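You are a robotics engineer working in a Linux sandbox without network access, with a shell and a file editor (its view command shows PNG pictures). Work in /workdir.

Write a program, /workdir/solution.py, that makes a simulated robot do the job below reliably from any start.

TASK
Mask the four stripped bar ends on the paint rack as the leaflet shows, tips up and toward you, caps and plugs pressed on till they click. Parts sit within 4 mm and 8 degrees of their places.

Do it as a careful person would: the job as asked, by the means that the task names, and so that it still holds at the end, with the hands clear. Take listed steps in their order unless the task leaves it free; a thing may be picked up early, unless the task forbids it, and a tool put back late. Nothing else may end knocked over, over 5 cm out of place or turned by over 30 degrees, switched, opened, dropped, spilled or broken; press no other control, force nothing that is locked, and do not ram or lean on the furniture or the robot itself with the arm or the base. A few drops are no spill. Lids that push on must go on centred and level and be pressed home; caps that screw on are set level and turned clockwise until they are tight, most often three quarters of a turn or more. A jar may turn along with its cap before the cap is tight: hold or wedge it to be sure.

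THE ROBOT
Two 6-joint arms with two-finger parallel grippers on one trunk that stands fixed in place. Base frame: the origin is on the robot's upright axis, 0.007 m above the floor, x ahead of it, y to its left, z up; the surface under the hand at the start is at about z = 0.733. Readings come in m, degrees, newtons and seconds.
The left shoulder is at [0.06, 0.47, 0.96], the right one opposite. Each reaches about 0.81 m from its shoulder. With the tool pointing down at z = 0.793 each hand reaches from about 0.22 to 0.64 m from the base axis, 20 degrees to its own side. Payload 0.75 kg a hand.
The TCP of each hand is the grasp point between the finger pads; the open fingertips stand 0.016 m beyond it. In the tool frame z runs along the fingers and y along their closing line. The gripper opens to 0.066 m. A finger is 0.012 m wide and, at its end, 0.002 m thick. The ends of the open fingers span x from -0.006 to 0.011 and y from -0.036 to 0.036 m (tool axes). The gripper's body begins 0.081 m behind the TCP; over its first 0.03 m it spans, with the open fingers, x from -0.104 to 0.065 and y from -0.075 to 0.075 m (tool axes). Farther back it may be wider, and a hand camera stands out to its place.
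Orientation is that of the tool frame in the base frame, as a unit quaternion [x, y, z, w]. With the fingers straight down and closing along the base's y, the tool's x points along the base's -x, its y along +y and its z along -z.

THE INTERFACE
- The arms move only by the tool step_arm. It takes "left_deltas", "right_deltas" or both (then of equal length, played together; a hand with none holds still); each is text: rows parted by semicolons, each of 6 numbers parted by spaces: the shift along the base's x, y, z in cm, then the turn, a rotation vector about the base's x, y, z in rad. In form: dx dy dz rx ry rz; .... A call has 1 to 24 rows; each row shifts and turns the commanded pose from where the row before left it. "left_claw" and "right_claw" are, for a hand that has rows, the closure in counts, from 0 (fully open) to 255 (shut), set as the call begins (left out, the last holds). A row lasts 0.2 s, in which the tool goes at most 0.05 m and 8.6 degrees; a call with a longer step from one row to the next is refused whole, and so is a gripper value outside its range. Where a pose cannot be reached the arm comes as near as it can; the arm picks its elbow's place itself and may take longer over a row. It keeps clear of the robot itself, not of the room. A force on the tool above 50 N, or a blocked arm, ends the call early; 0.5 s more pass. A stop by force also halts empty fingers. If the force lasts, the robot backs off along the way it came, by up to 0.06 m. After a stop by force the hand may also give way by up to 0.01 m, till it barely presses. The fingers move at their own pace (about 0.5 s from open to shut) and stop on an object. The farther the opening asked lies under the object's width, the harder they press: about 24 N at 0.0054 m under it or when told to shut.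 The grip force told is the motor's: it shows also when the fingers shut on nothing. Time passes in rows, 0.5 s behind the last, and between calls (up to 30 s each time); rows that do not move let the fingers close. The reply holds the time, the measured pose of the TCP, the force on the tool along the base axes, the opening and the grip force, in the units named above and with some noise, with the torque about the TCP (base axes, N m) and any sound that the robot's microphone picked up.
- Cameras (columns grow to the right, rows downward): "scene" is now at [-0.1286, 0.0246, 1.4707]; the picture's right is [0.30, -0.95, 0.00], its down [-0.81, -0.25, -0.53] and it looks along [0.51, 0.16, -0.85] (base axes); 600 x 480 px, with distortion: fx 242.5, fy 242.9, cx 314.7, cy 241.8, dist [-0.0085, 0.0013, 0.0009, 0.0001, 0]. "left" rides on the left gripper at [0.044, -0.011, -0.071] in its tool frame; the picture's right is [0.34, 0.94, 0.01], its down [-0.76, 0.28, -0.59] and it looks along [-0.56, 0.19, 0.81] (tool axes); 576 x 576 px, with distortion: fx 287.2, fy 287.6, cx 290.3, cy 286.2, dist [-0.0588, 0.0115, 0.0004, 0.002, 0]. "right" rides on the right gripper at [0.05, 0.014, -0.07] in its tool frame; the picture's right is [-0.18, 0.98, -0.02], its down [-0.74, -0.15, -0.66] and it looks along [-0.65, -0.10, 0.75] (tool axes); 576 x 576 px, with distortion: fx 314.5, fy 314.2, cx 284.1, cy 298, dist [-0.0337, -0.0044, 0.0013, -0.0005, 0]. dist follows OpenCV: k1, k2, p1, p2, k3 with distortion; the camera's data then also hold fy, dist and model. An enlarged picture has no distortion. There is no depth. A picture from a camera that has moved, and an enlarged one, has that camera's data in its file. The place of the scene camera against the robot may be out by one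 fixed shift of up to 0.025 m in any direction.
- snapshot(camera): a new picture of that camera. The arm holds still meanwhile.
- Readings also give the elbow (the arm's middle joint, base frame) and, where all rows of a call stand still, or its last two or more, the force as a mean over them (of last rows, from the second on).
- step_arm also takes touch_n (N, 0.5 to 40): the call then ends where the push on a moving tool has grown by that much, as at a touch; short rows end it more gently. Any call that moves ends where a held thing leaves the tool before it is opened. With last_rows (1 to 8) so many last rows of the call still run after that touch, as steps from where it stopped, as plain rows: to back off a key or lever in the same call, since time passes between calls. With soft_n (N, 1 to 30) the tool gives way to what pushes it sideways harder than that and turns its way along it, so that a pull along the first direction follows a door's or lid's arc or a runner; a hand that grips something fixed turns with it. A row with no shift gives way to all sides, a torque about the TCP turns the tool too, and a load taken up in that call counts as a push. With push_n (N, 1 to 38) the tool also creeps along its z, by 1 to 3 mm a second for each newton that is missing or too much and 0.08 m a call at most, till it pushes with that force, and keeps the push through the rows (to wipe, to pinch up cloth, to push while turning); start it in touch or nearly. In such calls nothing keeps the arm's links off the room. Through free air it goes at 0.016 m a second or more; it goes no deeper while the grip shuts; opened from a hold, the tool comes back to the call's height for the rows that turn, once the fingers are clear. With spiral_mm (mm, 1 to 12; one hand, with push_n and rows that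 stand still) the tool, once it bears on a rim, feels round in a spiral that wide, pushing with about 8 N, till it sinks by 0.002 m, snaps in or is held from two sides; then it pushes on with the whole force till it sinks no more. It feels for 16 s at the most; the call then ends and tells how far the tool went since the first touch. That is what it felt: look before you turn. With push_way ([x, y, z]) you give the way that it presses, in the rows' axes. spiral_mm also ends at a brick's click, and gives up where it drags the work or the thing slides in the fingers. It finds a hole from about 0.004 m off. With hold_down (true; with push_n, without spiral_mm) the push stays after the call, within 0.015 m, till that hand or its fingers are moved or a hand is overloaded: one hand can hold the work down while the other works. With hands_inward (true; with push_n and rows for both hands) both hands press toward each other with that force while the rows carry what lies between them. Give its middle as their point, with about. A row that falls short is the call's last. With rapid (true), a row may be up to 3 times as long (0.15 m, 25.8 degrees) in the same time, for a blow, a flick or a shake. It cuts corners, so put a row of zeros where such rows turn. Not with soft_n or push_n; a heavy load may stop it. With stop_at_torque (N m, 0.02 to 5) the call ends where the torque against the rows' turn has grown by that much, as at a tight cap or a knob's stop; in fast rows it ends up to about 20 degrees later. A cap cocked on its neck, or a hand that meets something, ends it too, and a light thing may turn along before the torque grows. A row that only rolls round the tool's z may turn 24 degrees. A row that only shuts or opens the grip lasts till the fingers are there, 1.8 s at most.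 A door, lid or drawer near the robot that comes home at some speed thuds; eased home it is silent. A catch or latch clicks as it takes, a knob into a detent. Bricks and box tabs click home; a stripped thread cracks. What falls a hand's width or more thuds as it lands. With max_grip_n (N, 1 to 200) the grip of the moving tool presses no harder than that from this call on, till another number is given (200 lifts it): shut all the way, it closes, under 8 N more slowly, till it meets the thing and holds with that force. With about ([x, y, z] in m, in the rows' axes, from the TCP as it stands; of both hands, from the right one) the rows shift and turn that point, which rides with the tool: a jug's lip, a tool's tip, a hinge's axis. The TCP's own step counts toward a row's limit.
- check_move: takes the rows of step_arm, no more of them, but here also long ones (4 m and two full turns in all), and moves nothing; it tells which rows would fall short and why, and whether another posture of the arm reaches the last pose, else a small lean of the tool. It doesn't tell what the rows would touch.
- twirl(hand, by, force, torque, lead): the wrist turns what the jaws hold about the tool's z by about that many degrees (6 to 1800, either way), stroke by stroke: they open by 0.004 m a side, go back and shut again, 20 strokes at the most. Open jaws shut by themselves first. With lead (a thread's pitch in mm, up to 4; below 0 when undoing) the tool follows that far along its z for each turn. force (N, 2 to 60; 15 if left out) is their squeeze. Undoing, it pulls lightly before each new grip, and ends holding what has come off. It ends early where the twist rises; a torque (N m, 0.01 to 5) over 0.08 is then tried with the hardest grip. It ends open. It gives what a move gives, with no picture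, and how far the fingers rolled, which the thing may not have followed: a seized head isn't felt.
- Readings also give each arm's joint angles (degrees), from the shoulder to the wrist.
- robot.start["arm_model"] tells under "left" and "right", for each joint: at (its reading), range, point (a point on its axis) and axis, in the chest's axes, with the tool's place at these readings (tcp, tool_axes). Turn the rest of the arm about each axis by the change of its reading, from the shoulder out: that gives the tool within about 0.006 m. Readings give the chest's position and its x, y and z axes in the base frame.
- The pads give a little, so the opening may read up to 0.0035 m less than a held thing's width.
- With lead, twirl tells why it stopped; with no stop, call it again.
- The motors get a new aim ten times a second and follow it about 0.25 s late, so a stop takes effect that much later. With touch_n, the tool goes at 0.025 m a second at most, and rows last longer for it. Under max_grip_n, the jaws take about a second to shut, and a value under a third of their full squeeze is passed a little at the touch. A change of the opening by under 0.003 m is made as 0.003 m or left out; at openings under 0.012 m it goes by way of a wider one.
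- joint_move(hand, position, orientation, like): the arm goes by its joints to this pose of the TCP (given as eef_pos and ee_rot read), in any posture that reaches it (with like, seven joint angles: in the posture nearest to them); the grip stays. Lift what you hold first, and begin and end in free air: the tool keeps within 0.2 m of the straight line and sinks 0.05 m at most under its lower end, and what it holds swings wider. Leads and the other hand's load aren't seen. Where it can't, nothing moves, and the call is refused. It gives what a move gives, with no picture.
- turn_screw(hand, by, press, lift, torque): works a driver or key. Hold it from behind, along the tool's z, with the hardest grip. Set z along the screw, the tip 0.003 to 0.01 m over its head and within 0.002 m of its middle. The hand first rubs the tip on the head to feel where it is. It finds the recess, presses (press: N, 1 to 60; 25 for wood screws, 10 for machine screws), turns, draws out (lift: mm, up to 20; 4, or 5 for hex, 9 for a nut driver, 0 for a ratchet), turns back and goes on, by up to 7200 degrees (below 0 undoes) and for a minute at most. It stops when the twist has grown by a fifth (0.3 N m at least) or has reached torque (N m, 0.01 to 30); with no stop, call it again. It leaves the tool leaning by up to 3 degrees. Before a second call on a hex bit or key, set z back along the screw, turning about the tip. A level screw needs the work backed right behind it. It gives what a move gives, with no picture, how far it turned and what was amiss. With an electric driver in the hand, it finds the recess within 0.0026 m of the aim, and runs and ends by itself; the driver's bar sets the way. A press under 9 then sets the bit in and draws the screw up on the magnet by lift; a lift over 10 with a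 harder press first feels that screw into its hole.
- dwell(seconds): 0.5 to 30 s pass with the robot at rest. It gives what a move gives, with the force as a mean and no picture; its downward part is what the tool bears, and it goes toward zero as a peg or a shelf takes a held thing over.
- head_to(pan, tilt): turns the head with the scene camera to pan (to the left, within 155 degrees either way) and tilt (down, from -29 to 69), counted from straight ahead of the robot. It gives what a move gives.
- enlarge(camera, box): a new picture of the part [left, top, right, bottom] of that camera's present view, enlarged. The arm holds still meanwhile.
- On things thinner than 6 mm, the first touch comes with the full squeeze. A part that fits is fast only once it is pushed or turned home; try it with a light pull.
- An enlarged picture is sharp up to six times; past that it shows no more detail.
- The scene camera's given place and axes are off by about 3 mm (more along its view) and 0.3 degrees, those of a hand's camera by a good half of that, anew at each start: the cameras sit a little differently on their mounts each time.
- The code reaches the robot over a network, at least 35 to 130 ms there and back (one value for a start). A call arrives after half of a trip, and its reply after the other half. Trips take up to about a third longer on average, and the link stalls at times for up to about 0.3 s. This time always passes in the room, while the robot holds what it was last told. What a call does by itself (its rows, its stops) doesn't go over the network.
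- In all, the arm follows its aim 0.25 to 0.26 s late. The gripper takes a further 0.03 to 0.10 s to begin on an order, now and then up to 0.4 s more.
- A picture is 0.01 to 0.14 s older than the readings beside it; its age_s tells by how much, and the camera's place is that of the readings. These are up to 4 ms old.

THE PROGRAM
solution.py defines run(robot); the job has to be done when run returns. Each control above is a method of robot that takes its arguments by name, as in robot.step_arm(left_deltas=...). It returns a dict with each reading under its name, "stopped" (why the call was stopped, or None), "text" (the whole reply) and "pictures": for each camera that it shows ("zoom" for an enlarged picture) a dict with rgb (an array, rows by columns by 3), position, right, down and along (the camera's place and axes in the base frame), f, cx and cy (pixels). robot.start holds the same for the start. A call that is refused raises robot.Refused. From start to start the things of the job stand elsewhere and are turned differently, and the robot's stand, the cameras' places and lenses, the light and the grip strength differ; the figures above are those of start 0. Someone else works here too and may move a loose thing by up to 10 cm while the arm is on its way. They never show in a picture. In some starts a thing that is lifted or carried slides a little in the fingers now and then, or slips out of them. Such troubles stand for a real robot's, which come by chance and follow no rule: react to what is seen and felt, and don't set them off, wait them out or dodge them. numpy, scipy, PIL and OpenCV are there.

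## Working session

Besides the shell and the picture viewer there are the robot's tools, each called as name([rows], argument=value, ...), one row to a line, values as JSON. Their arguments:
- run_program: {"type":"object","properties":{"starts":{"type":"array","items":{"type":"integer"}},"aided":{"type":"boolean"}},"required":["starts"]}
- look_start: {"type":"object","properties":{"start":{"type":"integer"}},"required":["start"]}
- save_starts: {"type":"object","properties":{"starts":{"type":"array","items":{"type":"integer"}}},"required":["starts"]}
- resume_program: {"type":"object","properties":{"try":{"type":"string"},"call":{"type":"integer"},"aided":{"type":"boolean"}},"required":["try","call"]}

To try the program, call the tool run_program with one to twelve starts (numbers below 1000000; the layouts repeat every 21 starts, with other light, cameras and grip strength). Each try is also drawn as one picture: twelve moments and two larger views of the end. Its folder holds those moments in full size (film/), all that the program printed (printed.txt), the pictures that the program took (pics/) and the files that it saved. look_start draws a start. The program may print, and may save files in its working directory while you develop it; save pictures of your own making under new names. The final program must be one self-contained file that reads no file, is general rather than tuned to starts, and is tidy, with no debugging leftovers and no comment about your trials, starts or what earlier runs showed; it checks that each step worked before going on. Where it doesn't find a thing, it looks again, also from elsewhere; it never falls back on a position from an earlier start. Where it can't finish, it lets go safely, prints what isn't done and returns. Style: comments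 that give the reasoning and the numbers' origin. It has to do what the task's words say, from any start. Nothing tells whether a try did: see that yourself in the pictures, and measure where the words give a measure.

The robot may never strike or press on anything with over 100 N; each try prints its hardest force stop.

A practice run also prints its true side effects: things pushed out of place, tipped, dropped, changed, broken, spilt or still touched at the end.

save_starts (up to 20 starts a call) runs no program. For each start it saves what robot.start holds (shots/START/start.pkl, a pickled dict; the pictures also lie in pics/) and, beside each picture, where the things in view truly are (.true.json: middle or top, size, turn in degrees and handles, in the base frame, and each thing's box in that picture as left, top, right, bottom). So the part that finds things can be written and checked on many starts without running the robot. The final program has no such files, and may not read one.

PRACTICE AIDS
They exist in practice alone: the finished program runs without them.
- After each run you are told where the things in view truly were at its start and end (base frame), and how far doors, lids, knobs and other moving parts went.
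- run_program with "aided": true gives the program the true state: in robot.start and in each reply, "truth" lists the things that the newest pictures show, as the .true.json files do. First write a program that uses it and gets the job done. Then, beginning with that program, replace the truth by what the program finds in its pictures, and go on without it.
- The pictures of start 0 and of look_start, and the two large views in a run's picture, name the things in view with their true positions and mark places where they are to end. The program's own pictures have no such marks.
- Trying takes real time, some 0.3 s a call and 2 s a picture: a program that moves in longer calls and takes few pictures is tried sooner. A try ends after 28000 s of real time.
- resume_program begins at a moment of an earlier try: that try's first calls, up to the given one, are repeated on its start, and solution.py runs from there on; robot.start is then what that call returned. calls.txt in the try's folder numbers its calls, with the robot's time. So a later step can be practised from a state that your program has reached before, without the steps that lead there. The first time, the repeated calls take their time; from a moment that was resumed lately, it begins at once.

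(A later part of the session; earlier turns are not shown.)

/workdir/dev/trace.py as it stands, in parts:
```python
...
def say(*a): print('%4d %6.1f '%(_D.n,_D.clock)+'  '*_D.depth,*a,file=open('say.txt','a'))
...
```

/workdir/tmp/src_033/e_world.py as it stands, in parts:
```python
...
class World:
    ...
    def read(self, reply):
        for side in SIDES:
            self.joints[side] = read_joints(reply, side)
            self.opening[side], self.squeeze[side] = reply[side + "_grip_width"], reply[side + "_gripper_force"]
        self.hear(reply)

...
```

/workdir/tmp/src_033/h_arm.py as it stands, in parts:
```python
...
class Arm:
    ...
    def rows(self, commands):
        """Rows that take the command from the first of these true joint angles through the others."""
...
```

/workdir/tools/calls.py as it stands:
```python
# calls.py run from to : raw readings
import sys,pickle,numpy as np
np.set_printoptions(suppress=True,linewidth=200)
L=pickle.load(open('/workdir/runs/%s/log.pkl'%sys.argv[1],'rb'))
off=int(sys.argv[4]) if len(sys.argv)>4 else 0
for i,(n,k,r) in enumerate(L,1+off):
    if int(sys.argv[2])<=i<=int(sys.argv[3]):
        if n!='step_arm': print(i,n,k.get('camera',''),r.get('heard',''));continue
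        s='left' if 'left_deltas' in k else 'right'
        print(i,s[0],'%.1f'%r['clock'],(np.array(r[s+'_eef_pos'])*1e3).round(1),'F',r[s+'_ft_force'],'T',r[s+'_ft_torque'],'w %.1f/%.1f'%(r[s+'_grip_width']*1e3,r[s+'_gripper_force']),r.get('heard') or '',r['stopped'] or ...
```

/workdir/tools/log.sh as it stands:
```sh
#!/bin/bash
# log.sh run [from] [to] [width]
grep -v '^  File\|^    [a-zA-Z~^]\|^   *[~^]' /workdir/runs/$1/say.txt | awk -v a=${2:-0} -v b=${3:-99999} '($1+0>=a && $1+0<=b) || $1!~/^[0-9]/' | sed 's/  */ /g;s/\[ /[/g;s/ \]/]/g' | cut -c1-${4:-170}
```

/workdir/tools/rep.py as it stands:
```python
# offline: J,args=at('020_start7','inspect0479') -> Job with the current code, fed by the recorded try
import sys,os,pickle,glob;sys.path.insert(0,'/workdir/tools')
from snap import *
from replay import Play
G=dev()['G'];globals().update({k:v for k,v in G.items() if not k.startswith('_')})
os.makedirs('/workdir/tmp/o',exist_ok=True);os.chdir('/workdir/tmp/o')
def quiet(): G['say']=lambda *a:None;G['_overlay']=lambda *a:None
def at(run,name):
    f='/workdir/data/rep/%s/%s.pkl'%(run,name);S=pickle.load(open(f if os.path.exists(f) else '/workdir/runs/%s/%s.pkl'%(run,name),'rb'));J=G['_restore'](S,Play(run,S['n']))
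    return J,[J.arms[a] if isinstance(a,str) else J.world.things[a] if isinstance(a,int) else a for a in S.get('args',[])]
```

```bash
cd /workdir && tools/log.sh 033_start244 293 327 330; python tools/calls.py 033_start244 318 329 | cut -c1-600
```

```text
 293 537.3 see left spindle2:82/0 spindle3:77/0 collar2:80/2 spindle1:91/5 rack2:81/3 wob [0.1 -0.2 0.3] [-0.1 -0. -0.]
 293 537.3 sight collar1 q 0.79 #1/84 [0.1 -0.3 0.9] [1.2 -0.2 -144.6]
 293 537.3 inspect collar1 proud 1.0 home True owed 0 skew []
 293 537.3 PLAN (collar0,carry(right 2.7 pitch -40 from [0.428 -0.358 0.741] to [0.616 -0.025 0.831]),2) cpu 0.7
 293 537.3 pick right collar0 carry(right 2.7 pitch -40 from [0.428 -0.358 0.741] to [0.616 -0.025 0.831])
 295 544.8 travel left [0.3 0.45 1.051] [1. -0.8 4.2] [0. -0.7 0.1] q [-5. -23. 113. 0. 88. -5.] cpu 0.0
 296 549.7 travel right [0.442 -0.351 0.803] [-1.2 0.4 -4.2] [-0.2 -0.1 -0.3] q [32. 40. 91. -31. 78. -37.] cpu 0.1
 297 549.7 see right collar0:89/1 wob [0. -0. -0.2] [-0. -0. 0.]
 298 552.4 line [0.4419 -0.3506 0.7592] [-1.4 0.2 0.9] [-0.3 0.1 0.1] F [-10.2 -6.6 5.9] w 16.2/0.1
 302 557.4 settle 4 [-0.2 0.5 0.1] [0.1 -0.1 -0.1] q [32. 46. 90. -31. 74. -35.]
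 303 559.4 grip 2.4 F [0.5 3. 4.3] w 5.0/14.0
 304 561.9 line [0.441 -0.3509 0.804] [1.6 0.2 -1.1] [-0.1 -0.1 -0.] F [7.4 5.4 -8.9] w 5.0/13.7
 305 561.9 see right wob [0. -0. -0.2] [-0. -0. 0.]
 305 561.9 sight collar0 q 0.92 #58/69 [-0.2 0.5 0.3] [-0.2 -0.9 0.1]
 305 561.9 held collar0 [-4.9 13.8 18.7] [-0. -0.9 -0.2] w 5.0
 305 561.9 mount right collar0 carry(right 2.7 pitch -40 from [0.428 -0.358 0.741] to [0.616 -0.025 0.831]) 2
 307 571.0 travel right [0.599 -0.022 0.909] [-0.4 -0.6 -2.6] [-0.3 0.2 0.1] q [38. 52. 45. 11. 43. 163.] cpu 0.1
 308 571.0 see right spindle3:84/1 collar1:75/1 bar1:70/1 wob [-0. -0. -0.3] [-0. -0. -0.]
 308 571.0 sight collar0 q 0.90 #58/69 [-0.4 0.1 -1.2] [-0.6 -0.2 0.]
 308 571.0 held collar0 [-5.1 13.8 19.4] [0.2 -1.3 -0.1] w 5.0
 309 574.7 line [0.5992 -0.0224 0.8574] [0. -1.2 -1.7] [-0. 0.2 -0.4] F [4.3 2.7 4.] w 5.0/14.6
 309 574.7 settle 0 [0. -1.2 -1.7] [-0. 0.2 -0.4] q [38. 55. 50. 13. 35. 161.]
 310 574.7 see right collar1:84/1 spindle3:86/1 wob [0.1 -0. -0.5] [-0. -0. -0.]
 310 574.7 sight collar0 q 0.94 #35/69 [0.2 -0. 0.6] [0.3 0.2 -0.]
 310 574.7 held collar0 [-5. 13.8 19.1] [0.1 -1.2 -0.2] w 5.0
 312 577.7 settle 2 [0.6 -0.2 1.] [0.2 -0.1 0.1] q [38. 55. 50. 13. 34. 160.]
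 314 580.2 slide 43.3/0.9 39.6/0.9
 315 580.2 see right collar1:85/1 spindle3:91/1 wob [-0.1 0. -0.6] [-0.1 -0. -0.]
 315 580.2 sight collar0 q 0.81 #64/69 [-2.4 0.2 -0.5] [0.5 20.1 -0.2]
 315 580.2 held collar0 [-4.9 13.8 18.9] [0. -1. -0.2] w 5.0
 315 580.2 settle 0 [0.3 -0.4 -0.5] [0.2 -0.2 0.] q [38. 56. 50. 13. 34. 161.]
 316 582.3 grip 16.2 F [-11.4 -8.2 -0.8] w 15.8/0.1
 317 584.4 line [0.5999 -0.0231 0.8664] [-0.7 0.5 -0.8] [0.1 0.1 0.1] F [-1.4 -1.6 -7.6] w 15.8/0.0
 318 584.4 see right spindle3:88/1 collar1:85/1 wob [0.1 0.1 -0.6] [-0.1 -0. -0.]
 318 584.4 sight collar0 q 0.63 #34/84 [3.6 3.9 38.3] [-11.2 6.1 -47.7]
 318 584.4 inspect collar0 proud 38.2 home False owed 0 skew []
 318 584.4 press collar0
 320 592.0 travel right [0.62 -0.024 0.88] [-1. -0.7 -2.7] [-0.1 0.3 0.] q [37. 53. 52. 11. 26. -13.] cpu 0.1
 321 592.0 see right collar1:81/1 spindle3:87/0 spindle2:43/0 MISS collar0 wob [-0.1 -0.2 -0.3] [-0. -0. -0.] | spindle2 moved [0.7 0.9 0.6] [-0.3 -0.8 -0.4]
 322 592.0 see right collar1:79/0 spindle3:86/0 spindle2:49/0 wob [0. -0.1 -0.3] [-0. -0. -0.]
 322 592.0 sight collar0 q 0.82 #0/84 [1.1 3.3 -37.4] [11.7 -0.4 -0.]
 322 592.0 inspect collar0 proud -0.0 home True owed 0 skew []
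 323 595.7 line [0.6194 -0.0218 0.8203] [1.8 2.1 8.7] [0.6 -0.2 -0.3] F [-21. -16.2 9.6] w 18.2/28.8
 324 596.9 settle 1 [1.9 2.3 10.2] [0.6 -0.4 -0.] q [38. 59. 52. 11. 20. -14.]
 325 598.7 !! stopped in row 6 (right hand): the force on the tool passed its limit at 50 N (the readings are from after the stop); the commanded pose is now the measured one ['stopped in row 6 (right hand): the force on the tool passed its limit at 50 N (the readings are from after the stop); the commanded pose is now the measu
 325 598.7 MISHAP the right arm was stopped in row 6 (right hand): the force on the tool passed its limit at 50 N (the readings are from after the stop); the commanded pose is now the measured one
 325 598.7 free_hands
 325 598.7 take_stock
 325 598.7 overview
 325 598.7 !! TIGHT 0.5 clutter 0
 326 599.9 !! stopped in row 3 (right hand): the force on the tool passed its limit at 78 N (the readings are from after the stop); the commanded pose is now the measured one ['stopped in row 3 (right hand): the force on the tool passed its limit at 78 N (the readings are from after the stop); the commanded pose is now the measu
 326 599.9 MISHAP the right arm was stopped in row 3 (right hand): the force on the tool passed its limit at 78 N (the readings are from after the stop); the commanded pose is now the measured one
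 326 599.9 free_hands
 326 599.9 take_stock
 326 599.9 overview
 326 599.9 !! TIGHT 0.4 clutter 0
 327 601.2 !! stopped in row 3 (right hand): the force on the tool passed its limit at 73 N (the readings are from after the stop); the commanded pose is now the measured one ['stopped in row 3 (right hand): the force on the tool passed its limit at 73 N (the readings are from after the stop); the commanded pose is now the measu
 327 601.2 MISHAP the right arm was stopped in row 3 (right hand): the force on the tool passed its limit at 73 N (the readings are from after the stop); the commanded pose is now the measured one
 327 601.2 free_hands
 327 601.2 take_stock
 327 601.2 overview
 327 601.2 !! TIGHT 0.5 clutter 0
318 enlarge right 
319 r 590.3 [616.3 -27.1 874.7] F [14.7, 9.9, -4.1] T [-0.11, 0.18, 0.02] w 18.8/0.1  
320 r 592.0 [618.2 -26.3 876.4] F [20.4, 14.2, -4.5] T [-0.12, 0.3, 0.02] w 18.8/0.1  
321 enlarge right 
322 enlarge right 
323 r 595.7 [620.7 -21.2 827.8] F [-21.0, -16.2, 9.6] T [-0.26, 0.54, 0.05] w 18.2/28.8  
324 r 596.9 [620.8 -20.9 827.8] F [-0.9, 0.8, 11.8] T [-0.37, 0.62, 0.04] w 18.2/28.7  
325 r 598.7 [619.2 -22.2 828.6] F [2.0, 1.5, -4.4] T [0.08, 0.29, 0.05] w 18.2/28.7  stopped in row 6 (right hand): the force on the tool passed its limit at 50 N (the readings are from after the stop); the commanded pose is now the measured one
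326 r 599.9 [618.7 -23.1 829.3] F [21.9, 18.4, -9.1] T [-0.18, 0.16, 0.04] w 18.2/28.6  stopped in row 3 (right hand): the force on the tool passed its limit at 78 N (the readings are from after the stop); the commanded pose is now the measured one
327 r 601.2 [618.8 -23.  829.4] F [1.9, 0.6, -6.7] T [0.23, -0.45, 0.03] w 18.2/29.0  stopped in row 3 (right hand): the force on the tool passed its limit at 73 N (the readings are from after the stop); the commanded pose is now the measured one
328 r 602.5 [618.8 -23.2 829.6] F [0.5, 0.2, -7.3] T [0.25, -0.5, -0.03] w 18.5/29.3  stopped in row 4 (right hand): the force on the tool passed its limit at 75 N (the readings are from after the stop); the commanded pose is now the measured one
329 r 603.7 [618.4 -23.2 829.9] F [15.8, 12.1, -7.1] T [-0.04, 0.21, 0.04] w 18.5/28.6  stopped in row 3 (right hand): the force on the tool passed its limit at 83 N (the readings are from after the stop); the commanded pose is now the measured one
```

View /workdir/runs/033_start244/film.png

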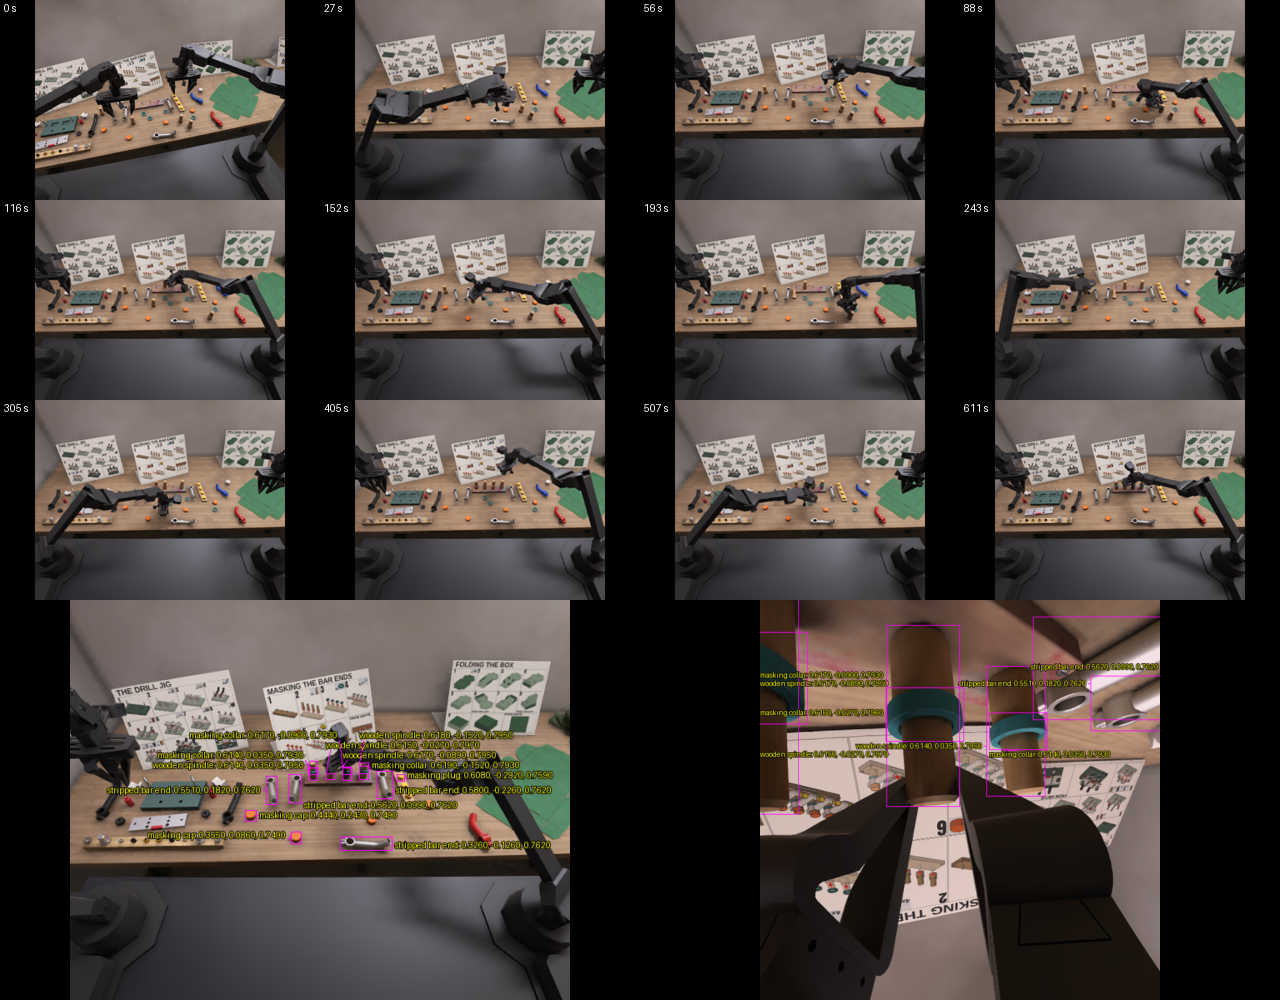

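```bash
cd /workdir && export OMP_NUM_THREADS=1; (for r in 242 243 240 241 247 246 245; do timeout 900 python -u tools/replay.py 033_start$r; done > tmp/replay033.txt 2>&1 &) ; grep -n -E "!!|MISHAP|PLAN" runs/033_start242/say.txt | cut -c1-150 | tail -32
```

```text
438: 385  625.7    MISHAP the bar isn't where it was
449: 394  638.3  PLAN (bar1,carry(right 1.6 pitch -32 from [ 0.385 -0.245  0.749] to [ 0.621 -0.062  0.802]),2) cpu 1.1
461: 400  657.5    !! DROP bar1 0.0 [ 0.379 -0.245  0.794]
464: 402  660.4    MISHAP injected drop
483: 409  665.0  PLAN (bar1,carry(right 2.1 pitch -32 from [ 0.379 -0.254  0.749] to [ 0.621 -0.062  0.802]),2) cpu 1.1
515: 438  738.4  PLAN (bar2,carry(right 1.1 pitch 16 from [ 0.65  -0.35   0.749] to [ 0.636 -0.177  0.802]),0) cpu 0.8
547: 473  796.0  PLAN (bar0,carry(right 2.0 pitch 16 from [ 0.637 -0.283  0.749] to [ 0.629 -0.119  0.802]),1) cpu 0.8
591: 508  844.3  PLAN (bar3,carry(left 7.1 pitch -40 from [0.583 0.076 0.749] to [ 0.613 -0.005  0.802]),3) cpu 1.4
596: 512  862.1    MISHAP the bar isn't where it was
607: 520  872.5  PLAN (bar3,carry(left 5.4 pitch -16 from [0.583 0.076 0.75 ] to [0.44  0.05  0.749]),None) cpu 1.5
609: 520  872.5    !! TIGHT 25.0 clutter 5
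612: 523  888.5    MISHAP the bar isn't where it was
623: 532  900.4  PLAN (bar3,carry(left 5.4 pitch -32 from [0.584 0.075 0.75 ] to [0.44  0.05  0.749]),None) cpu 1.6
627: 536  918.3    MISHAP the bar isn't where it was
638: 545  930.3  PLAN (bar3,carry(left 5.7 pitch 8 from [0.584 0.075 0.75 ] to [0.44  0.05  0.749]),None) cpu 1.6
640: 545  930.3    !! TIGHT 25.0 clutter 1
643: 547  941.9    MISHAP the bar isn't where it was
647: 547  941.9      !! TIGHT 25.0 clutter 2
655: 554  947.5  PLAN (bar3,carry(left 5.8 pitch 24 from [0.584 0.075 0.75 ] to [ 0.43  -0.09   0.749]),None) cpu 1.5
657: 554  947.5    !! TIGHT 25.0 clutter 3
660: 556  959.3    MISHAP the bar isn't where it was
664: 556  959.3      !! TIGHT 25.0 clutter 5
672: 563  964.9  PLAN (bar3,carry(left 5.9 pitch 16 from [0.584 0.075 0.749] to [0.44  0.05  0.749]),None) cpu 1.5
674: 563  964.9    !! TIGHT 25.0 clutter 1
677: 565  977.2    MISHAP the bar isn't where it was
681: 565  977.2      !! TIGHT 25.0 clutter 4
689: 572  982.8  PLAN (bar3,carry(left 6.3 pitch -24 from [0.584 0.075 0.749] to [0.44  0.05  0.749]),None) cpu 1.5
691: 572  982.8    !! TIGHT 25.0 clutter 5
694: 575  999.1    MISHAP the bar isn't where it was
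705: 584 1011.7  PLAN (bar3,carry(left 6.4 pitch -8 from [0.585 0.075 0.75 ] to [0.34  0.09  0.749]),None) cpu 1.5
709: 587 1024.5    MISHAP the bar isn't where it was
711: 587 1024.5  !! TIGHT 25.0 clutter 5
```

```bash
cd /workdir && tools/log.sh 033_start242 0 36 300 | grep -v travel; tools/log.sh 033_start242 360 394 260; tools/log.sh 033_start242 508 520 260; tail -30 runs/033_start242/printed.txt | cut -c1-200 | tail -5; ls runs/033_start242/*.txt runs/033_start242/*.json 2>/dev/null
```

```text
 0 0.0 get_to_know
 4 8.6 overview
 12 19.3 see left plug2:68/0 plug1:64/1 plug3:71/0 holder3:59/1 MISS rack2,spindle0,collar1,plug0,spindle1,bar3,collar3,bar0 wob [-0. -0. 0.] [-0. -0. -0.]
 14 24.0 see left plug3:71/17 plug2:73/7 plug1:81/4 holder3:55/36 spindle1:38/7 MISS collar1,plug0,collar2,bar3,spindle2,cap1,spindle3 wob [0.1 0.2 -0.4] [-0.1 0. -0.]
 16 29.2 see left holder3:67/23 plug1:77/4 plug3:39/1 MISS collar1,plug0,collar2,bar3,cap0,spindle2,collar3,cap1,plug2,spindle3,collar0,bar1 wob [-0.1 -0.3 0.] [-0. -0. -0.1]
 19 36.5 see left holder3:70/8 plug3:50/2 plug2:49/7 plug1:63/3 MISS rack2,plug0,collar2,bar3,spindle2,cap1,spindle3 wob [0. -0.6 -0.2] [-0.1 0. -0.]
 22 46.0 see right bar2:41/45 cap0:77/1 collar0:77/6 collar3:85/1 spindle0:77/7 spindle1:46/71 bar0:44/42 bar1:72/5 collar2:78/10 wob [0.2 0. -0.] [0. 0. 0.]
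 24 51.3 see right collar2:78/4 collar1:82/3 collar0:70/1 collar3:76/5 cap0:77/1 plug2:69/4 plug3:69/19 spindle1:76/2 spindle2:81/0 cap1:78/2 spindle3:67/0 bar1:39/10 holder3:94/8 plug1:68/13 wob [0.3 -0.1 -0.5] [-0.1 -0. 0.1]
 27 58.4 see right collar3:80/1 collar0:75/2 cap0:64/0 collar2:86/1 collar1:85/2 spindle0:76/2 spindle1:64/8 rack2:77/3 bar1:58/7 bar3:66/8 MISS bar0 wob [-0. 0.2 0.3] [-0.1 0. 0.1]
 30 64.9 see right collar1:72/1 plug1:75/1 cap0:80/5 collar3:72/2 spindle0:85/9 plug2:78/8 spindle1:79/2 holder3:96/5 bar0:71/7 rack2:81/3 bar3:62/7 bar2:79/32 wob [0.7 0.2 0.] [-0. -0. 0.2]
 31 70.2 known 22 off [-3.52 0.21 -0.64 -1.25 -2.73 0.9 -3.29 0.29 0.02 0.94 -0.29 -2.87] sd [0.13 0.25 0.3 0.12 0.24 0.29 0.12 0.27 0.36 0.08 0.29 0.27] z 0.7469 k 0.9533
 31 70.2 PLAN (spindle2,carry(right 1.7 pitch 40 from [0.41 0.041 0.747] to [0.627 -0.069 0.764]),2) cpu 0.8
 31 70.2 pick right spindle2 carry(right 1.7 pitch 40 from [0.41 0.041 0.747] to [0.627 -0.069 0.764])
 33 76.2 see right bar3:74/4 cap1:82/2 plug3:91/11 plug2:90/1 plug1:85/2 holder3:98/5 spindle3:82/2 spindle2:73/2 wob [-0.2 0.2 0.1] [-0. 0.1 -0.]
 34 79.0 line [0.409 0.0379 0.803] [-1.2 0.3 -1.5] [-0.4 0.2 0.1] F [0.9 2.5 5.2] w 30.1/0.0
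 36 81.3 settle 2 [0.8 0.3 0.4] [-0.1 -0.2 0.2] q [49. 47. 77. 47. 30. -72.]
 362 564.9 see scene holder3:99/1 cap1:82/0 cap0:86/3 cap3:90/1 rack2:95/1 cap2:78/0 spindle0:87/1 plug3:74/1 plug0:75/2 plug2:75/1 plug1:75/2 spindle2:84/1 collar1:86/1 collar3:88/1 collar0:87/1 collar2:88/2 spindle1:88/0 bar3:77/2 bar0:73/3 bar2:77/5 spindle
 362 564.9 search_by_hand ..
 362 564.9 PLAN (bar3,carry(left 5.5 pitch -40 from [0.58 0.079 0.749] to [0.611 -0.001 0.801]),3) cpu 1.0
 362 564.9 pick left bar3 carry(left 5.5 pitch -40 from [0.58 0.079 0.749] to [0.611 -0.001 0.801])
 364 577.2 travel left [0.512 0.084 0.811] [-0.7 -2.4 -3.1] [0.2 -0. 0.1] q [-49. 43. 83. 56. 33. 84.] cpu 0.1
 365 577.2 see left holder3:96/6 MISS rack2,collar2,bar3,plug1,plug2,spindle3 wob [0.1 -1.5 -0.8] [-0.1 0. -0.1] | holder3 moved [0.8 -0.9 0.3] [0. 0. -0.1]
 365 577.2 MISHAP the bar isn't where it was
 365 577.2 free_hands
 365 577.2 take_stock
 365 577.2 overview
 367 587.6 travel left [0.3 0.45 1.059] [2.2 1.1 3.6] [0.2 -0.1 -0.5] q [-4. -22. 112. 0. 90. -4.] cpu 0.1
 373 587.6 see scene spindle0:86/1 holder3:99/1 cap0:87/3 cap1:82/0 cap3:90/1 rack2:95/1 cap2:78/0 plug3:74/1 collar1:89/1 plug2:76/1 plug0:75/2 plug1:74/2 collar3:88/1 spindle2:84/0 collar0:88/0 spindle1:88/0 collar2:89/1 bar0:73/3 bar2:78/4 spindle3:80/1 bar
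 373 587.6 sight bar3 None None
 373 587.6 sight bar3 None None
 373 587.6 sight bar3 None None
 373 587.6 sight bar3 None None
 373 587.6 search_by_hand ..
 373 587.6 PLAN (bar3,carry(left 4.1 pitch 16 from [0.581 0.078 0.749] to [0.44 0.05 0.749]),None) cpu 1.9
 373 587.6 pick left bar3 carry(left 4.1 pitch 16 from [0.581 0.078 0.749] to [0.44 0.05 0.749])
 373 587.6 !! TIGHT 25.0 clutter 2
 374 601.6 travel left [0.533 0.085 0.816] [-2. 0.5 -2.5] [0.1 0.6 0.4] q [-41. 50. 61. 7. 53. -47.] cpu 0.1
 375 601.6 see left plug2:87/4 plug3:78/2 holder3:79/14 MISS bar3 wob [-0.9 1.6 0.2] [0.1 -0. 0.2] | plug2 moved [1.8 -1.2 -0.5] [-0. -0. -0.1] | plug3 moved [1.8 -1. -0.5] [0. -0. 0.1] | holder3 moved [1.7 -1.3 -0.4] [-0. -0.1 -0.2]
 375 601.6 MISHAP the bar isn't where it was
 375 601.6 free_hands
 375 601.6 take_stock
 375 601.6 overview
 375 601.6 !! TIGHT 25.0 clutter 3
 376 607.0 travel left [0.3 0.45 1.058] [0.5 -1.3 3.3] [-0.3 -0.6 0.1] q [-5. -22. 112. -0. 90. -5.] cpu 0.0
 382 607.0 see scene cap3:91/1 holder3:99/1 cap0:87/3 cap1:82/0 rack2:95/1 cap2:78/0 spindle0:87/0 plug1:74/2 plug3:75/1 plug2:75/1 plug0:75/2 collar3:88/1 collar1:89/0 spindle2:84/0 spindle1:88/0 collar2:88/1 collar0:89/0 bar0:72/2 bar2:78/3 spindle3:80/1 bar
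 382 607.0 sight bar3 None None
 382 607.0 sight bar3 None None
 382 607.0 sight bar3 None None
 382 607.0 sight bar3 None None
 382 607.0 search_by_hand ..
 382 607.0 PLAN (bar3,carry(left 4.4 pitch -24 from [0.583 0.077 0.749] to [0.44 0.05 0.748]),None) cpu 1.8
 382 607.0 pick left bar3 carry(left 4.4 pitch -24 from [0.583 0.077 0.749] to [0.44 0.05 0.748])
 382 607.0 !! TIGHT 25.0 clutter 4
 384 625.7 travel left [0.527 0.076 0.812] [-1. 0.6 -3.1] [0.2 -0.2 0.4] q [-46. 52. 60. 23. 54. 121.] cpu 0.1
 385 625.7 see left plug2:80/8 plug1:81/8 holder3:84/4 MISS bar3,spindle3 wob [-1.3 -0.2 -0.4] [-0.1 -0.1 0.2] | plug2 moved [1.1 -1.3 0.7] [0. 0.1 0.3] | plug1 moved [1.2 -1.4 0.7] [0.1 0.1 -0.3] | holder3 moved [1.2 -1.3 0.7] [0. -0. -0.1]
 385 625.7 MISHAP the bar isn't where it was
 385 625.7 free_hands
 385 625.7 take_stock
 385 625.7 overview
 388 638.3 travel left [0.3 0.45 1.059] [2.1 0.3 2.7] [0.2 0.2 -0.5] q [-5. -21. 111. 0. 91. -4.] cpu 0.1
 394 638.3 see scene holder3:99/0 cap0:87/2 cap1:81/0 cap3:91/1 rack2:95/1 cap2:78/0 spindle0:86/0 plug3:75/1 plug0:74/2 plug2:75/1 plug1:74/2 collar1:88/0 collar3:88/1 spindle2:84/0 spindle1:88/0 collar2:88/1 collar0:89/0 bar0:73/2 bar2:77/3 spindle3:79/0 bar
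 394 638.3 sight bar3 None None
 394 638.3 sight bar3 None None
 394 638.3 sight bar3 None None
 394 638.3 sight bar3 None None
 394 638.3 search_by_hand ..
 394 638.3 PLAN (bar1,carry(right 1.6 pitch -32 from [0.385 -0.245 0.749] to [0.621 -0.062 0.802]),2) cpu 1.1
 394 638.3 pick right bar1 carry(right 1.6 pitch -32 from [0.385 -0.245 0.749] to [0.621 -0.062 0.802])
 508 844.3 see right collar2:86/3 bar2:73/2 bar1:76/3 spindle3:91/1 spindle0:61/1 spindle2:95/0 rack2:93/1 collar1:78/2 wob [0.6 0.2 0.9] [-0.1 0.2 0.2] | spindle0 moved [-0. -1.1 0.6] [-0.6 -0.7 0.6]
 508 844.3 sight bar0 q 0.58 #38/90 [-0.6 -0.4 1.4] [-1.5 2.6 -1.2]
 508 844.3 inspect bar0 proud 2.0 home True owed 0 skew [-1.1]
 508 844.3 PLAN (bar3,carry(left 7.1 pitch -40 from [0.583 0.076 0.749] to [0.613 -0.005 0.802]),3) cpu 1.4
 508 844.3 pick left bar3 carry(left 7.1 pitch -40 from [0.583 0.076 0.749] to [0.613 -0.005 0.802])
 509 851.5 travel right [0.3 -0.45 1.059] [1.6 -1. 5.1] [0.1 -0.5 0.1] q [4. -23. 112. 0. 90. 4.] cpu 0.0
 511 862.1 travel left [0.514 0.081 0.812] [-1.6 -1.5 -2.8] [0.2 0.4 0.] q [-49. 44. 82. 53. 33. 87.] cpu 0.1
 512 862.1 see left holder3:91/2 plug1:84/1 plug2:85/2 MISS rack2,collar2,bar3,spindle3 wob [-1. -0.9 -0.4] [-0.1 -0.1 0.1]
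 512 862.1 MISHAP the bar isn't where it was
 512 862.1 free_hands
 512 862.1 take_stock
 512 862.1 overview
 514 872.5 travel left [0.3 0.45 1.059] [3.4 2.2 3.8] [0.1 0.2 -0.] q [-4. -21. 111. 0. 91. -4.] cpu 0.1
 520 872.5 sight bar2 q 0.78 #13/26 [0.4 -0.2 -0.7] [-0.2 -0.6 -0.5]
 520 872.5 sight bar0 q 0.79 #12/26 [0.8 -0.7 -0.4] [0.5 -0.8 -0.]
 520 872.5 sight bar1 q 0.80 #13/26 [0.4 -0.8 -0.2] [-0.3 -0.7 0.1]
 520 872.5 see scene holder3:98/1 cap0:90/1 cap1:81/1 cap3:87/0 cap2:81/1 plug1:72/3 plug2:74/2 plug3:72/1 plug0:76/1 collar2:88/1 bar1:80/0 bar0:79/0 bar2:78/0 spindle3:77/1 rack2:93/1 spindle0:80/0 spindle2:76/0 spindle1:80/0 collar3:85/1 collar1:81/3 collar
 520 872.5 sight bar3 None None
 520 872.5 search_by_hand ..
 520 872.5 PLAN (bar3,carry(left 5.4 pitch -16 from [0.583 0.076 0.75] to [0.44 0.05 0.749]),None) cpu 1.5
 520 872.5 pick left bar3 carry(left 5.4 pitch -16 from [0.583 0.076 0.75] to [0.44 0.05 0.749])
 520 872.5 !! TIGHT 25.0 clutter 5
Setback: the bar isn't where it was
Setback: the bar isn't where it was
Setback: the bar isn't where it was
Setback: the bar isn't where it was
Not done: no bar on pin 4; no cap on pin 1; no cap on pin 2; no cap on pin 3; no cap on pin 4; no plug on pin 1; no plug on pin 2; no plug on pin 3; no plug on pin 4
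runs/033_start242/calls.txt
runs/033_start242/printed.txt
runs/033_start242/say.txt
```

```bash
cd /workdir && ls runs/033_start242/o00[01]*.jpg; python - <<'E'
import cv2,glob
f=sorted(glob.glob('runs/033_start242/o00*.jpg'));print(f[:12])
for g in sorted(glob.glob('runs/033_start242/o05[12]*.jpg')): print(g,cv2.imread(g).shape)
E
```

```text
runs/033_start242/o0012.jpg
runs/033_start242/o0014.jpg
runs/033_start242/o0016.jpg
runs/033_start242/o0019.jpg
['runs/033_start242/o0012.jpg', 'runs/033_start242/o0014.jpg', 'runs/033_start242/o0016.jpg', 'runs/033_start242/o0019.jpg', 'runs/033_start242/o0022.jpg', 'runs/033_start242/o0024.jpg', 'runs/033_start242/o0027.jpg', 'runs/033_start242/o0030.jpg', 'runs/033_start242/o0033.jpg', 'runs/033_start242/o0039.jpg', 'runs/033_start242/o0041.jpg', 'runs/033_start242/o0044.jpg']
runs/033_start242/o0512.jpg (576, 576, 3)
runs/033_start242/o0520.jpg (607, 1690, 3)
runs/033_start242/o0523.jpg (576, 576, 3)
```

```bash
cd /workdir && python tools/mont.py tmp/v.png 2 1 runs/033_start242/o0012.jpg runs/033_start242/o0016.jpg; cat src/d_picture.py
```

```text
# ---------------------------------------------------------------- pictures

def edge_field(image):
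    """Direction of the colour edge at each pixel, as (cos, sin) of twice its normal's angle.

    The length saturates toward 1 from about 2.5 grey levels a pixel, a few times the grain,
    so that faint and strong edges count alike and clutter averages out to zero.
    """
    smooth = cv2.GaussianBlur(image.astype(np.float32), (0, 0), .8)
    gx = cv2.Sobel(smooth, -1, 1, 0, scale=1 / 8)
    gy = cv2.Sobel(smooth, -1, 0, 1, scale=1 / 8)
    xx, yy, xy = (cv2.transform(g, np.ones((1, 3))) for g in (gx * gx, gy * gy, gx * gy))
    norm = xx + yy + 3 * 2.5 ** 2
    return (xx - yy) / norm, 2 * xy / norm


def sample(image, pixels):
    """Image values at pixel positions of any shape (..., 2)."""
    grid = pixels.reshape(len(pixels), -1, 2).astype(np.float32)
    values = cv2.remap(image, grid, None, cv2.INTER_LINEAR, borderMode=cv2.BORDER_REPLICATE)
    return values.reshape(pixels.shape[:-1] + image.shape[2:])


def peaks(scores, floor, apart):
    """Local maxima above floor as (score, column, row), best first."""
    top = cv2.dilate(scores, np.ones((2 * apart + 1,) * 2))
    rows, columns = np.nonzero((scores >= top) & (scores > floor))
    return sorted(zip(scores[rows, columns], columns, rows), reverse=True)


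def merit_of(quality, count, owner):
    """A longer outline counts for more; all the more in a search, where a fit could hide behind other things."""
    return quality * count ** (.6 if owner and not owner.known else .25)


def told_pose(data):
    """A camera's pose as the robot tells it (x right, y down, z along the view)."""
    u, _, vt = np.linalg.svd(np.c_[data["right"], data["down"], data["along"]])
    return frame(data["position"], u @ vt)


class Picture:
    """An undistorted picture. Poses in here are a shape's pose in the camera's frame,
    with lengths divided by the things' common scale, which one picture cannot tell."""

    def __init__(self, camera, data):
        self.camera = camera
        self.rgb = np.ascontiguousarray(data["rgb"], np.uint8)
        self.smooth = cv2.GaussianBlur(self.rgb, (0, 0), .8)
        self.f = data["f"]
        self.centre = np.array([data["cx"], data["cy"]]) - .5  # counted from the first pixel's middle
        self.size = np.array(self.rgb.shape[1::-1])
        self.told = told_pose(data)
        self.covers = []  # what may hide things: owner, corners in the picture, test of points

    def project(self, points):
        return self.f * points[..., :2] / np.maximum(points[..., 2:], 1e-3) + self.centre

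    def inside(self, pixels, border=4):
        return ((pixels > border) & (pixels < self.size - 1 - border)).all(-1)

    def shows(self, points, owner=None):
        """Which points (camera's frame) are in the picture and hidden by no other thing."""
        pixels = self.project(points)
        shown = self.inside(pixels) & (points[:, 2] > .01)
        for other, low, high, hides in self.covers:
            near = shown & ((pixels > low) & (pixels < high)).all(1)
            if other is not owner and near.any():
                shown[near] = ~hides(points[near])
        return shown

    def outline(self, shape, pose, owner=None):
        """Visible edge points (shape's frame), their pixels and their normals in the picture."""
        points, tangents = shape.outline(inverse(pose)[:3, 3])
        placed = apply(pose, points)
        shown = np.flatnonzero(self.shows(placed, owner))
        if owner and not owner.known:
            # A circle seen edge on piles its points on one line. In a search, any straight edge would pass for it.
            cells = np.round(placed[shown, :2] / placed[shown, 2:] * pose[2, 3] / (2.4 * MM))
            shown = shown[np.unique(cells @ [1, 1e4], return_index=True)[1]]
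        pixels = self.project(placed[shown])
        run = unit(self.project(placed[shown] + 1e-4 * tangents[shown] @ pose[:3, :3].T) - pixels)
        return points[shown], pixels, run[:, ::-1] * [1, -1]

    def shift_scores(self, pixels, normals, reach, pixels_per_mm):
        """How well an outline agrees with the picture's edges for each shift up to `reach` pixels.

        Works at 2 pixels a mm at most, where the models' small errors don't matter.
        Returns the scores and the size of their cells in pixels.
        """
        step = max(1.0, pixels_per_mm / 2)
        cells = int(reach / step) + 1
        origin = pixels.min(0) - (cells + 4) * step
        at = np.round((pixels - origin) / step).astype(int)
        source = self.rgb if step < 2 else cv2.blur(self.rgb, (int(step) | 1,) * 2)
        patch = cv2.warpAffine(source, np.c_[np.eye(2) * step, origin], tuple(map(int, at.max(0) + cells + 5)),
                               flags=cv2.INTER_LINEAR | cv2.WARP_INVERSE_MAP, borderMode=cv2.BORDER_REPLICATE)
        cos, sin = edge_field(patch)
        scores = np.zeros((2 * cells + 1,) * 2, np.float32)
        for (u, v), (nx, ny) in zip(at.tolist(), normals.tolist()):
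            window = slice(v - cells, v + cells + 1), slice(u - cells, u + cells + 1)
            scores += (nx * nx - ny * ny) * cos[window] + 2 * nx * ny * sin[window]
        return scores / len(at), step

    def nearest_edges(self, pixels, normals, reach, width):
        """Offset along each normal to the likeliest edge within reach, and that edge's clearness (0..1)."""
        offsets = np.arange(-int(reach) - 2, int(reach) + 3.0)
        along = np.linspace(-width, width, 5)[:, None] * (normals[:, None, None, ::-1] * [1, -1])
        strip = sample(self.smooth, pixels[:, None, None] + offsets[:, None, None] * normals[:, None, None] + along)
        profile = strip.mean(2)
        slope = np.linalg.norm(profile[:, 2:] - profile[:, :-2], axis=2) / 2
        before, here, after = slope[:, :-2], slope[:, 1:-1], slope[:, 2:]
        offsets = offsets[2:-2]
        merit = ((here >= before) & (here > after)) * np.sqrt(here) * np.exp(-(offsets / reach) ** 2)
        pick = np.arange(len(pixels)), merit.argmax(1)
        before, here, after = before[pick], here[pick], after[pick]
        fraction = np.clip((after - before) / np.maximum(4 * here - 2 * before - 2 * after, 1e-6), -.5, .5)
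        return offsets[pick[1]] + fraction, (merit[pick] > 0) * here ** 2 / (here ** 2 + 2.5 ** 2)

    def fit(self, shape, pose, freedom, owner=None):
        """Pull a nearly right pose onto the picture's edges; freedom is the covariance of its twist."""
        total = np.zeros(6)
        for slack in (2.2, 1.6, 1.2, 1.0, 1.0):
            points, pixels, normals = self.outline(shape, pose, owner)
            if len(points) < 12:
                return None
            placed = apply(pose, points)
            per_mm = self.f * MM / placed[:, 2].mean()
            # Edges scatter by about 0.4 pixels, and the models are good to about 0.1 mm.
            sigma = np.hypot(.4, .1 * per_mm)
            offset, clear = self.nearest_edges(pixels, normals, 3.5 * sigma * slack, max(1.0, per_mm))
            pull = np.c_[normals * self.f, -(normals * (pixels - self.centre)).sum(1)] / placed[:, 2:]
            A = np.c_[pull, np.cross(placed - pose[:3, 3], pull)] / sigma
            offset /= sigma
            step = np.zeros(6)
            for soft in (3.0, 2.0, 1.5):
                weight = clear / (1 + ((offset - A @ step) / (soft * slack)) ** 2) ** 2
                information = A.T @ (A * weight[:, None])
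                step = np.linalg.solve(np.eye(6) + freedom @ information, freedom @ A.T @ (weight * offset) - total)
            total += step
            pose = nudged(pose, step)
        left = offset - A @ step
        quality = np.mean(clear * np.exp(-(left / 1.5) ** 2 / 2))
        return Sighting(pose, information, A.T @ (weight * left), quality, merit_of(quality, len(points), owner), placed.mean(0))

    def best_fit(self, shape, poses, reach, freedom, owner=None, tries=3):
        """The best fit from several rough poses, each of which may be off by `reach` across the view."""
        starts, best = [], None
        for choice, pose in enumerate(poses):
            points, pixels, normals = self.outline(shape, pose, owner)
            if len(points) >= 20:
                depth = apply(pose, points)[:, 2].mean()
                scores, step = self.shift_scores(pixels, normals, reach * self.f / depth, MM * self.f / depth)
                _, score, _, cell = cv2.minMaxLoc(scores)
                shift = (np.array(cell) - len(scores) // 2) * step * depth / self.f
                starts.append((merit_of(score, len(points), owner), choice, shifted(pose, np.r_[shift, 0])))
        for _, choice, pose in sorted(starts, reverse=True)[:tries]:
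            sighting = self.fit(shape, pose, freedom, owner)
            if sighting and not (best and best.merit >= sighting.merit):
                best, sighting.choice = sighting, choice
        return best


class Sighting:
    """A shape's fitted pose in one picture, with how firmly the picture holds each direction."""

    def __init__(self, pose, information, pull, quality, merit, middle):
        self.pose, self.merit = pose, merit
        self.quality = quality  # the share of its outline that lies on edges
        self.choice = 0         # which of the rough poses it was fitted from
        # Shading and blur shift all edges of an outline together, which no number of points
        # averages out: about 0.1 mm across the view, 0.7 % in distance and 0.5 degrees.
        bias = spread(.1, .5)
        bias[:3, :3] += np.outer(middle, middle) * .007 ** 2 + np.eye(3) * (middle @ middle) * 2e-4 ** 2
        carry = lever(pose[:3, 3] - middle)
        damping = np.linalg.inv(np.eye(6) + information @ carry @ bias @ carry.T)
        information = damping @ information
        self.root = np.linalg.cholesky((information + information.T) / 2 + np.eye(6)).T
        self.rest = np.linalg.solve(self.root.T, damping @ pull)

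    def misfit(self, pose):
        """How far a pose is from what was seen, in standard deviations (6 numbers)."""
        return self.rest - self.root @ twist_between(self.pose, pose)
```

View /workdir/tmp/v.png

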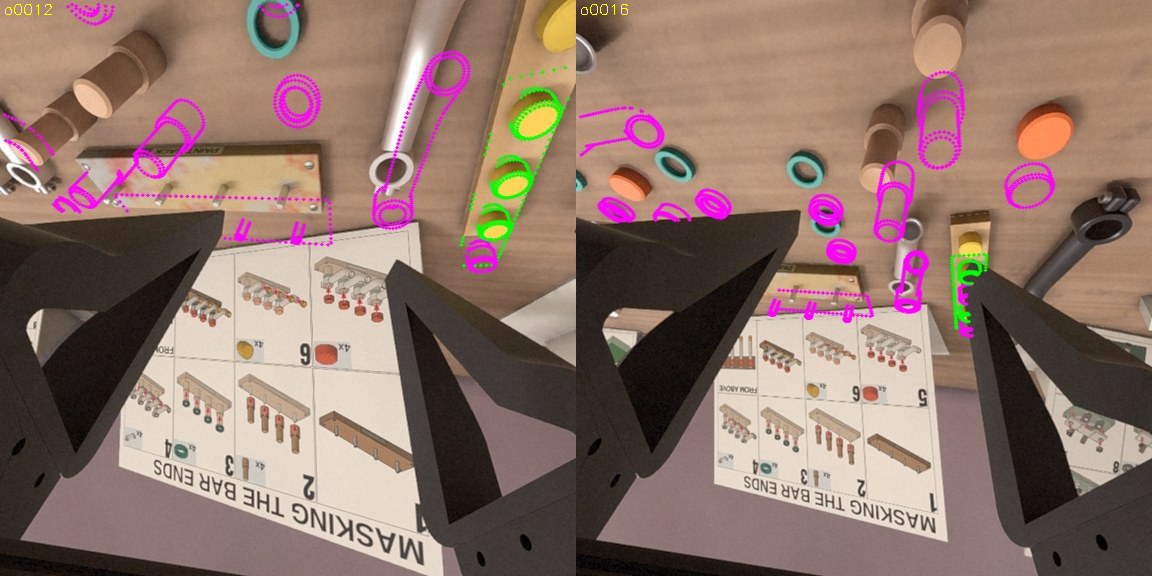

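```bash
cd /workdir && python - <<'E'
import glob,re,numpy as np
np.set_printoptions(suppress=True,linewidth=200,precision=2)
offs={};rows=[]
for f in sorted(glob.glob('runs/0*/say.txt')):
    L=open(f).read().split('\n')
    k=[i for i,l in enumerate(L) if ' known ' in l and ' off ' in l]
    if not k: continue
    o=np.array(re.search(r'off \[(.*?)\]',L[k[0]]).group(1).split(),float);offs[f.split('start')[1].split('/')[0]]=o
    v=[]
    for l in L[:k[0]]:
        if re.search(r'see (left|right)',l):
            s=len(re.findall(r':\d+/\d+',l));m=re.search(r'MISS (\S+)',l);v.append((s,len(m.group(1).split(',')) if m else 0))
    rows.append((f,v))
O=np.array([o for s,o in offs.items() if s!='242']);O=np.vstack([O[:,:6],O[:,6:]]);print(len(O),O.mean(0),O.std(0),abs(O).max(0))
sh=sorted((s/(s+m+1e-9),s,m,i,f.split('/')[1]) for f,v in rows for i,(s,m) in enumerate(v))
for x in sh[:22]: print('%.2f'%x[0],*x[1:])
print(len(sh),np.percentile([x[0] for x in sh],[5,10,25,50]))
E
cat tools/first.py | head -30; cat tools/snap.py; cat tmp/replay033.txt
```

```text
98 [ 0.05 -0.03 -0.02 -0.25 -0.31 -0.82] [0.81 0.28 0.27 2.02 1.4  1.74] [2.39 0.86 0.68 4.47 3.69 4.1 ]
0.00 0 3 3 010_start4
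0.00 0 9 4 010_start4
0.11 1 8 2 010_start4
0.20 3 12 2 033_start242
0.33 4 8 0 033_start242
0.36 4 7 3 033_start242
0.42 5 7 1 033_start242
0.50 1 1 0 010_start4
0.50 1 1 1 010_start4
0.89 8 1 2 020_start1
0.89 8 1 7 028_start232
0.91 10 1 2 019_start12
0.91 10 1 2 027_start304
0.91 10 1 3 033_start243
0.91 10 1 4 027_start302
0.91 10 1 6 033_start242
0.92 11 1 0 033_start243
0.92 11 1 2 033_start243
0.92 11 1 5 033_start243
0.92 11 1 7 020_start8
0.92 12 1 4 025_start207
0.92 12 1 4 033_start243
420 [0.92 1.   1.   1.  ]
# first.py : qualities of the bars adopted from each run's first overview
import sys,time;sys.path.insert(0,'/workdir/tools')
from rep import *
quiet();ad=G['adopt'];Q=[]
def adopt(W,p,t,s,*a,**k): ad(W,p,t,s,*a,**k);Q.append((t.kind,s.quality,t.known))
G['adopt']=adopt
for d in sorted(glob.glob('/workdir/runs/02[01578]_start*'))[int(sys.argv[1])::2]:
    run=d.split('/')[-1];R=Play(run);J=Job(R);J.park=lambda *a:None;R.n=next(i for i,l in enumerate(R.L) if l[0]=='snapshot');Q.clear()
    J.wide=Picture('scene',R.snapshot()['pictures']['scene']);find_upright(J.world,J.overview())
    print(run[9:]+':'+','.join('%.0f'%(100*q) for k,q,_ in Q if k=='bar')+('' if len(J.world.known())==22 else '(%d)'%len(J.world.known())),end=' ',flush=True)
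import sys,pickle,glob;sys.path.insert(0,'/workdir/tools')
def dev():
    g={'RESUME':None}
    for f in sorted(glob.glob('/workdir/src/*.py'))+['/workdir/dev/trace.py']+__import__('os').environ.get('EXTRA','').split(): exec(compile(open(f).read(),f,'exec'),g)
    g['say']=print
    g['snap']=lambda f:g['_restore'](pickle.load(open('/workdir/runs/'+f,'rb')),None)
    g['nm']=g['_nm'];g['G']=g
    return {k:v for k,v in g.items() if not k.startswith('__')}
Setback: injected drop
Setback: the right arm was out of reach
Setback: injected drop
Setback: the bar isn't where it was
Setback: the bar isn't where it was
Setback: the bar isn't where it was
Setback: injected drop
Setback: the bar isn't where it was
Setback: the bar isn't where it was
Setback: the bar isn't where it was
Setback: the bar isn't where it was
Setback: the bar isn't where it was
Setback: the bar isn't where it was
Setback: the bar isn't where it was
Setback: the bar isn't where it was
Not done: no bar on pin 4; no cap on pin 1; no cap on pin 2; no cap on pin 3; no cap on pin 4; no plug on pin 1; no plug on pin 2; no plug on pin 3; no plug on pin 4
033_start242 589
Setback: injected drop
```

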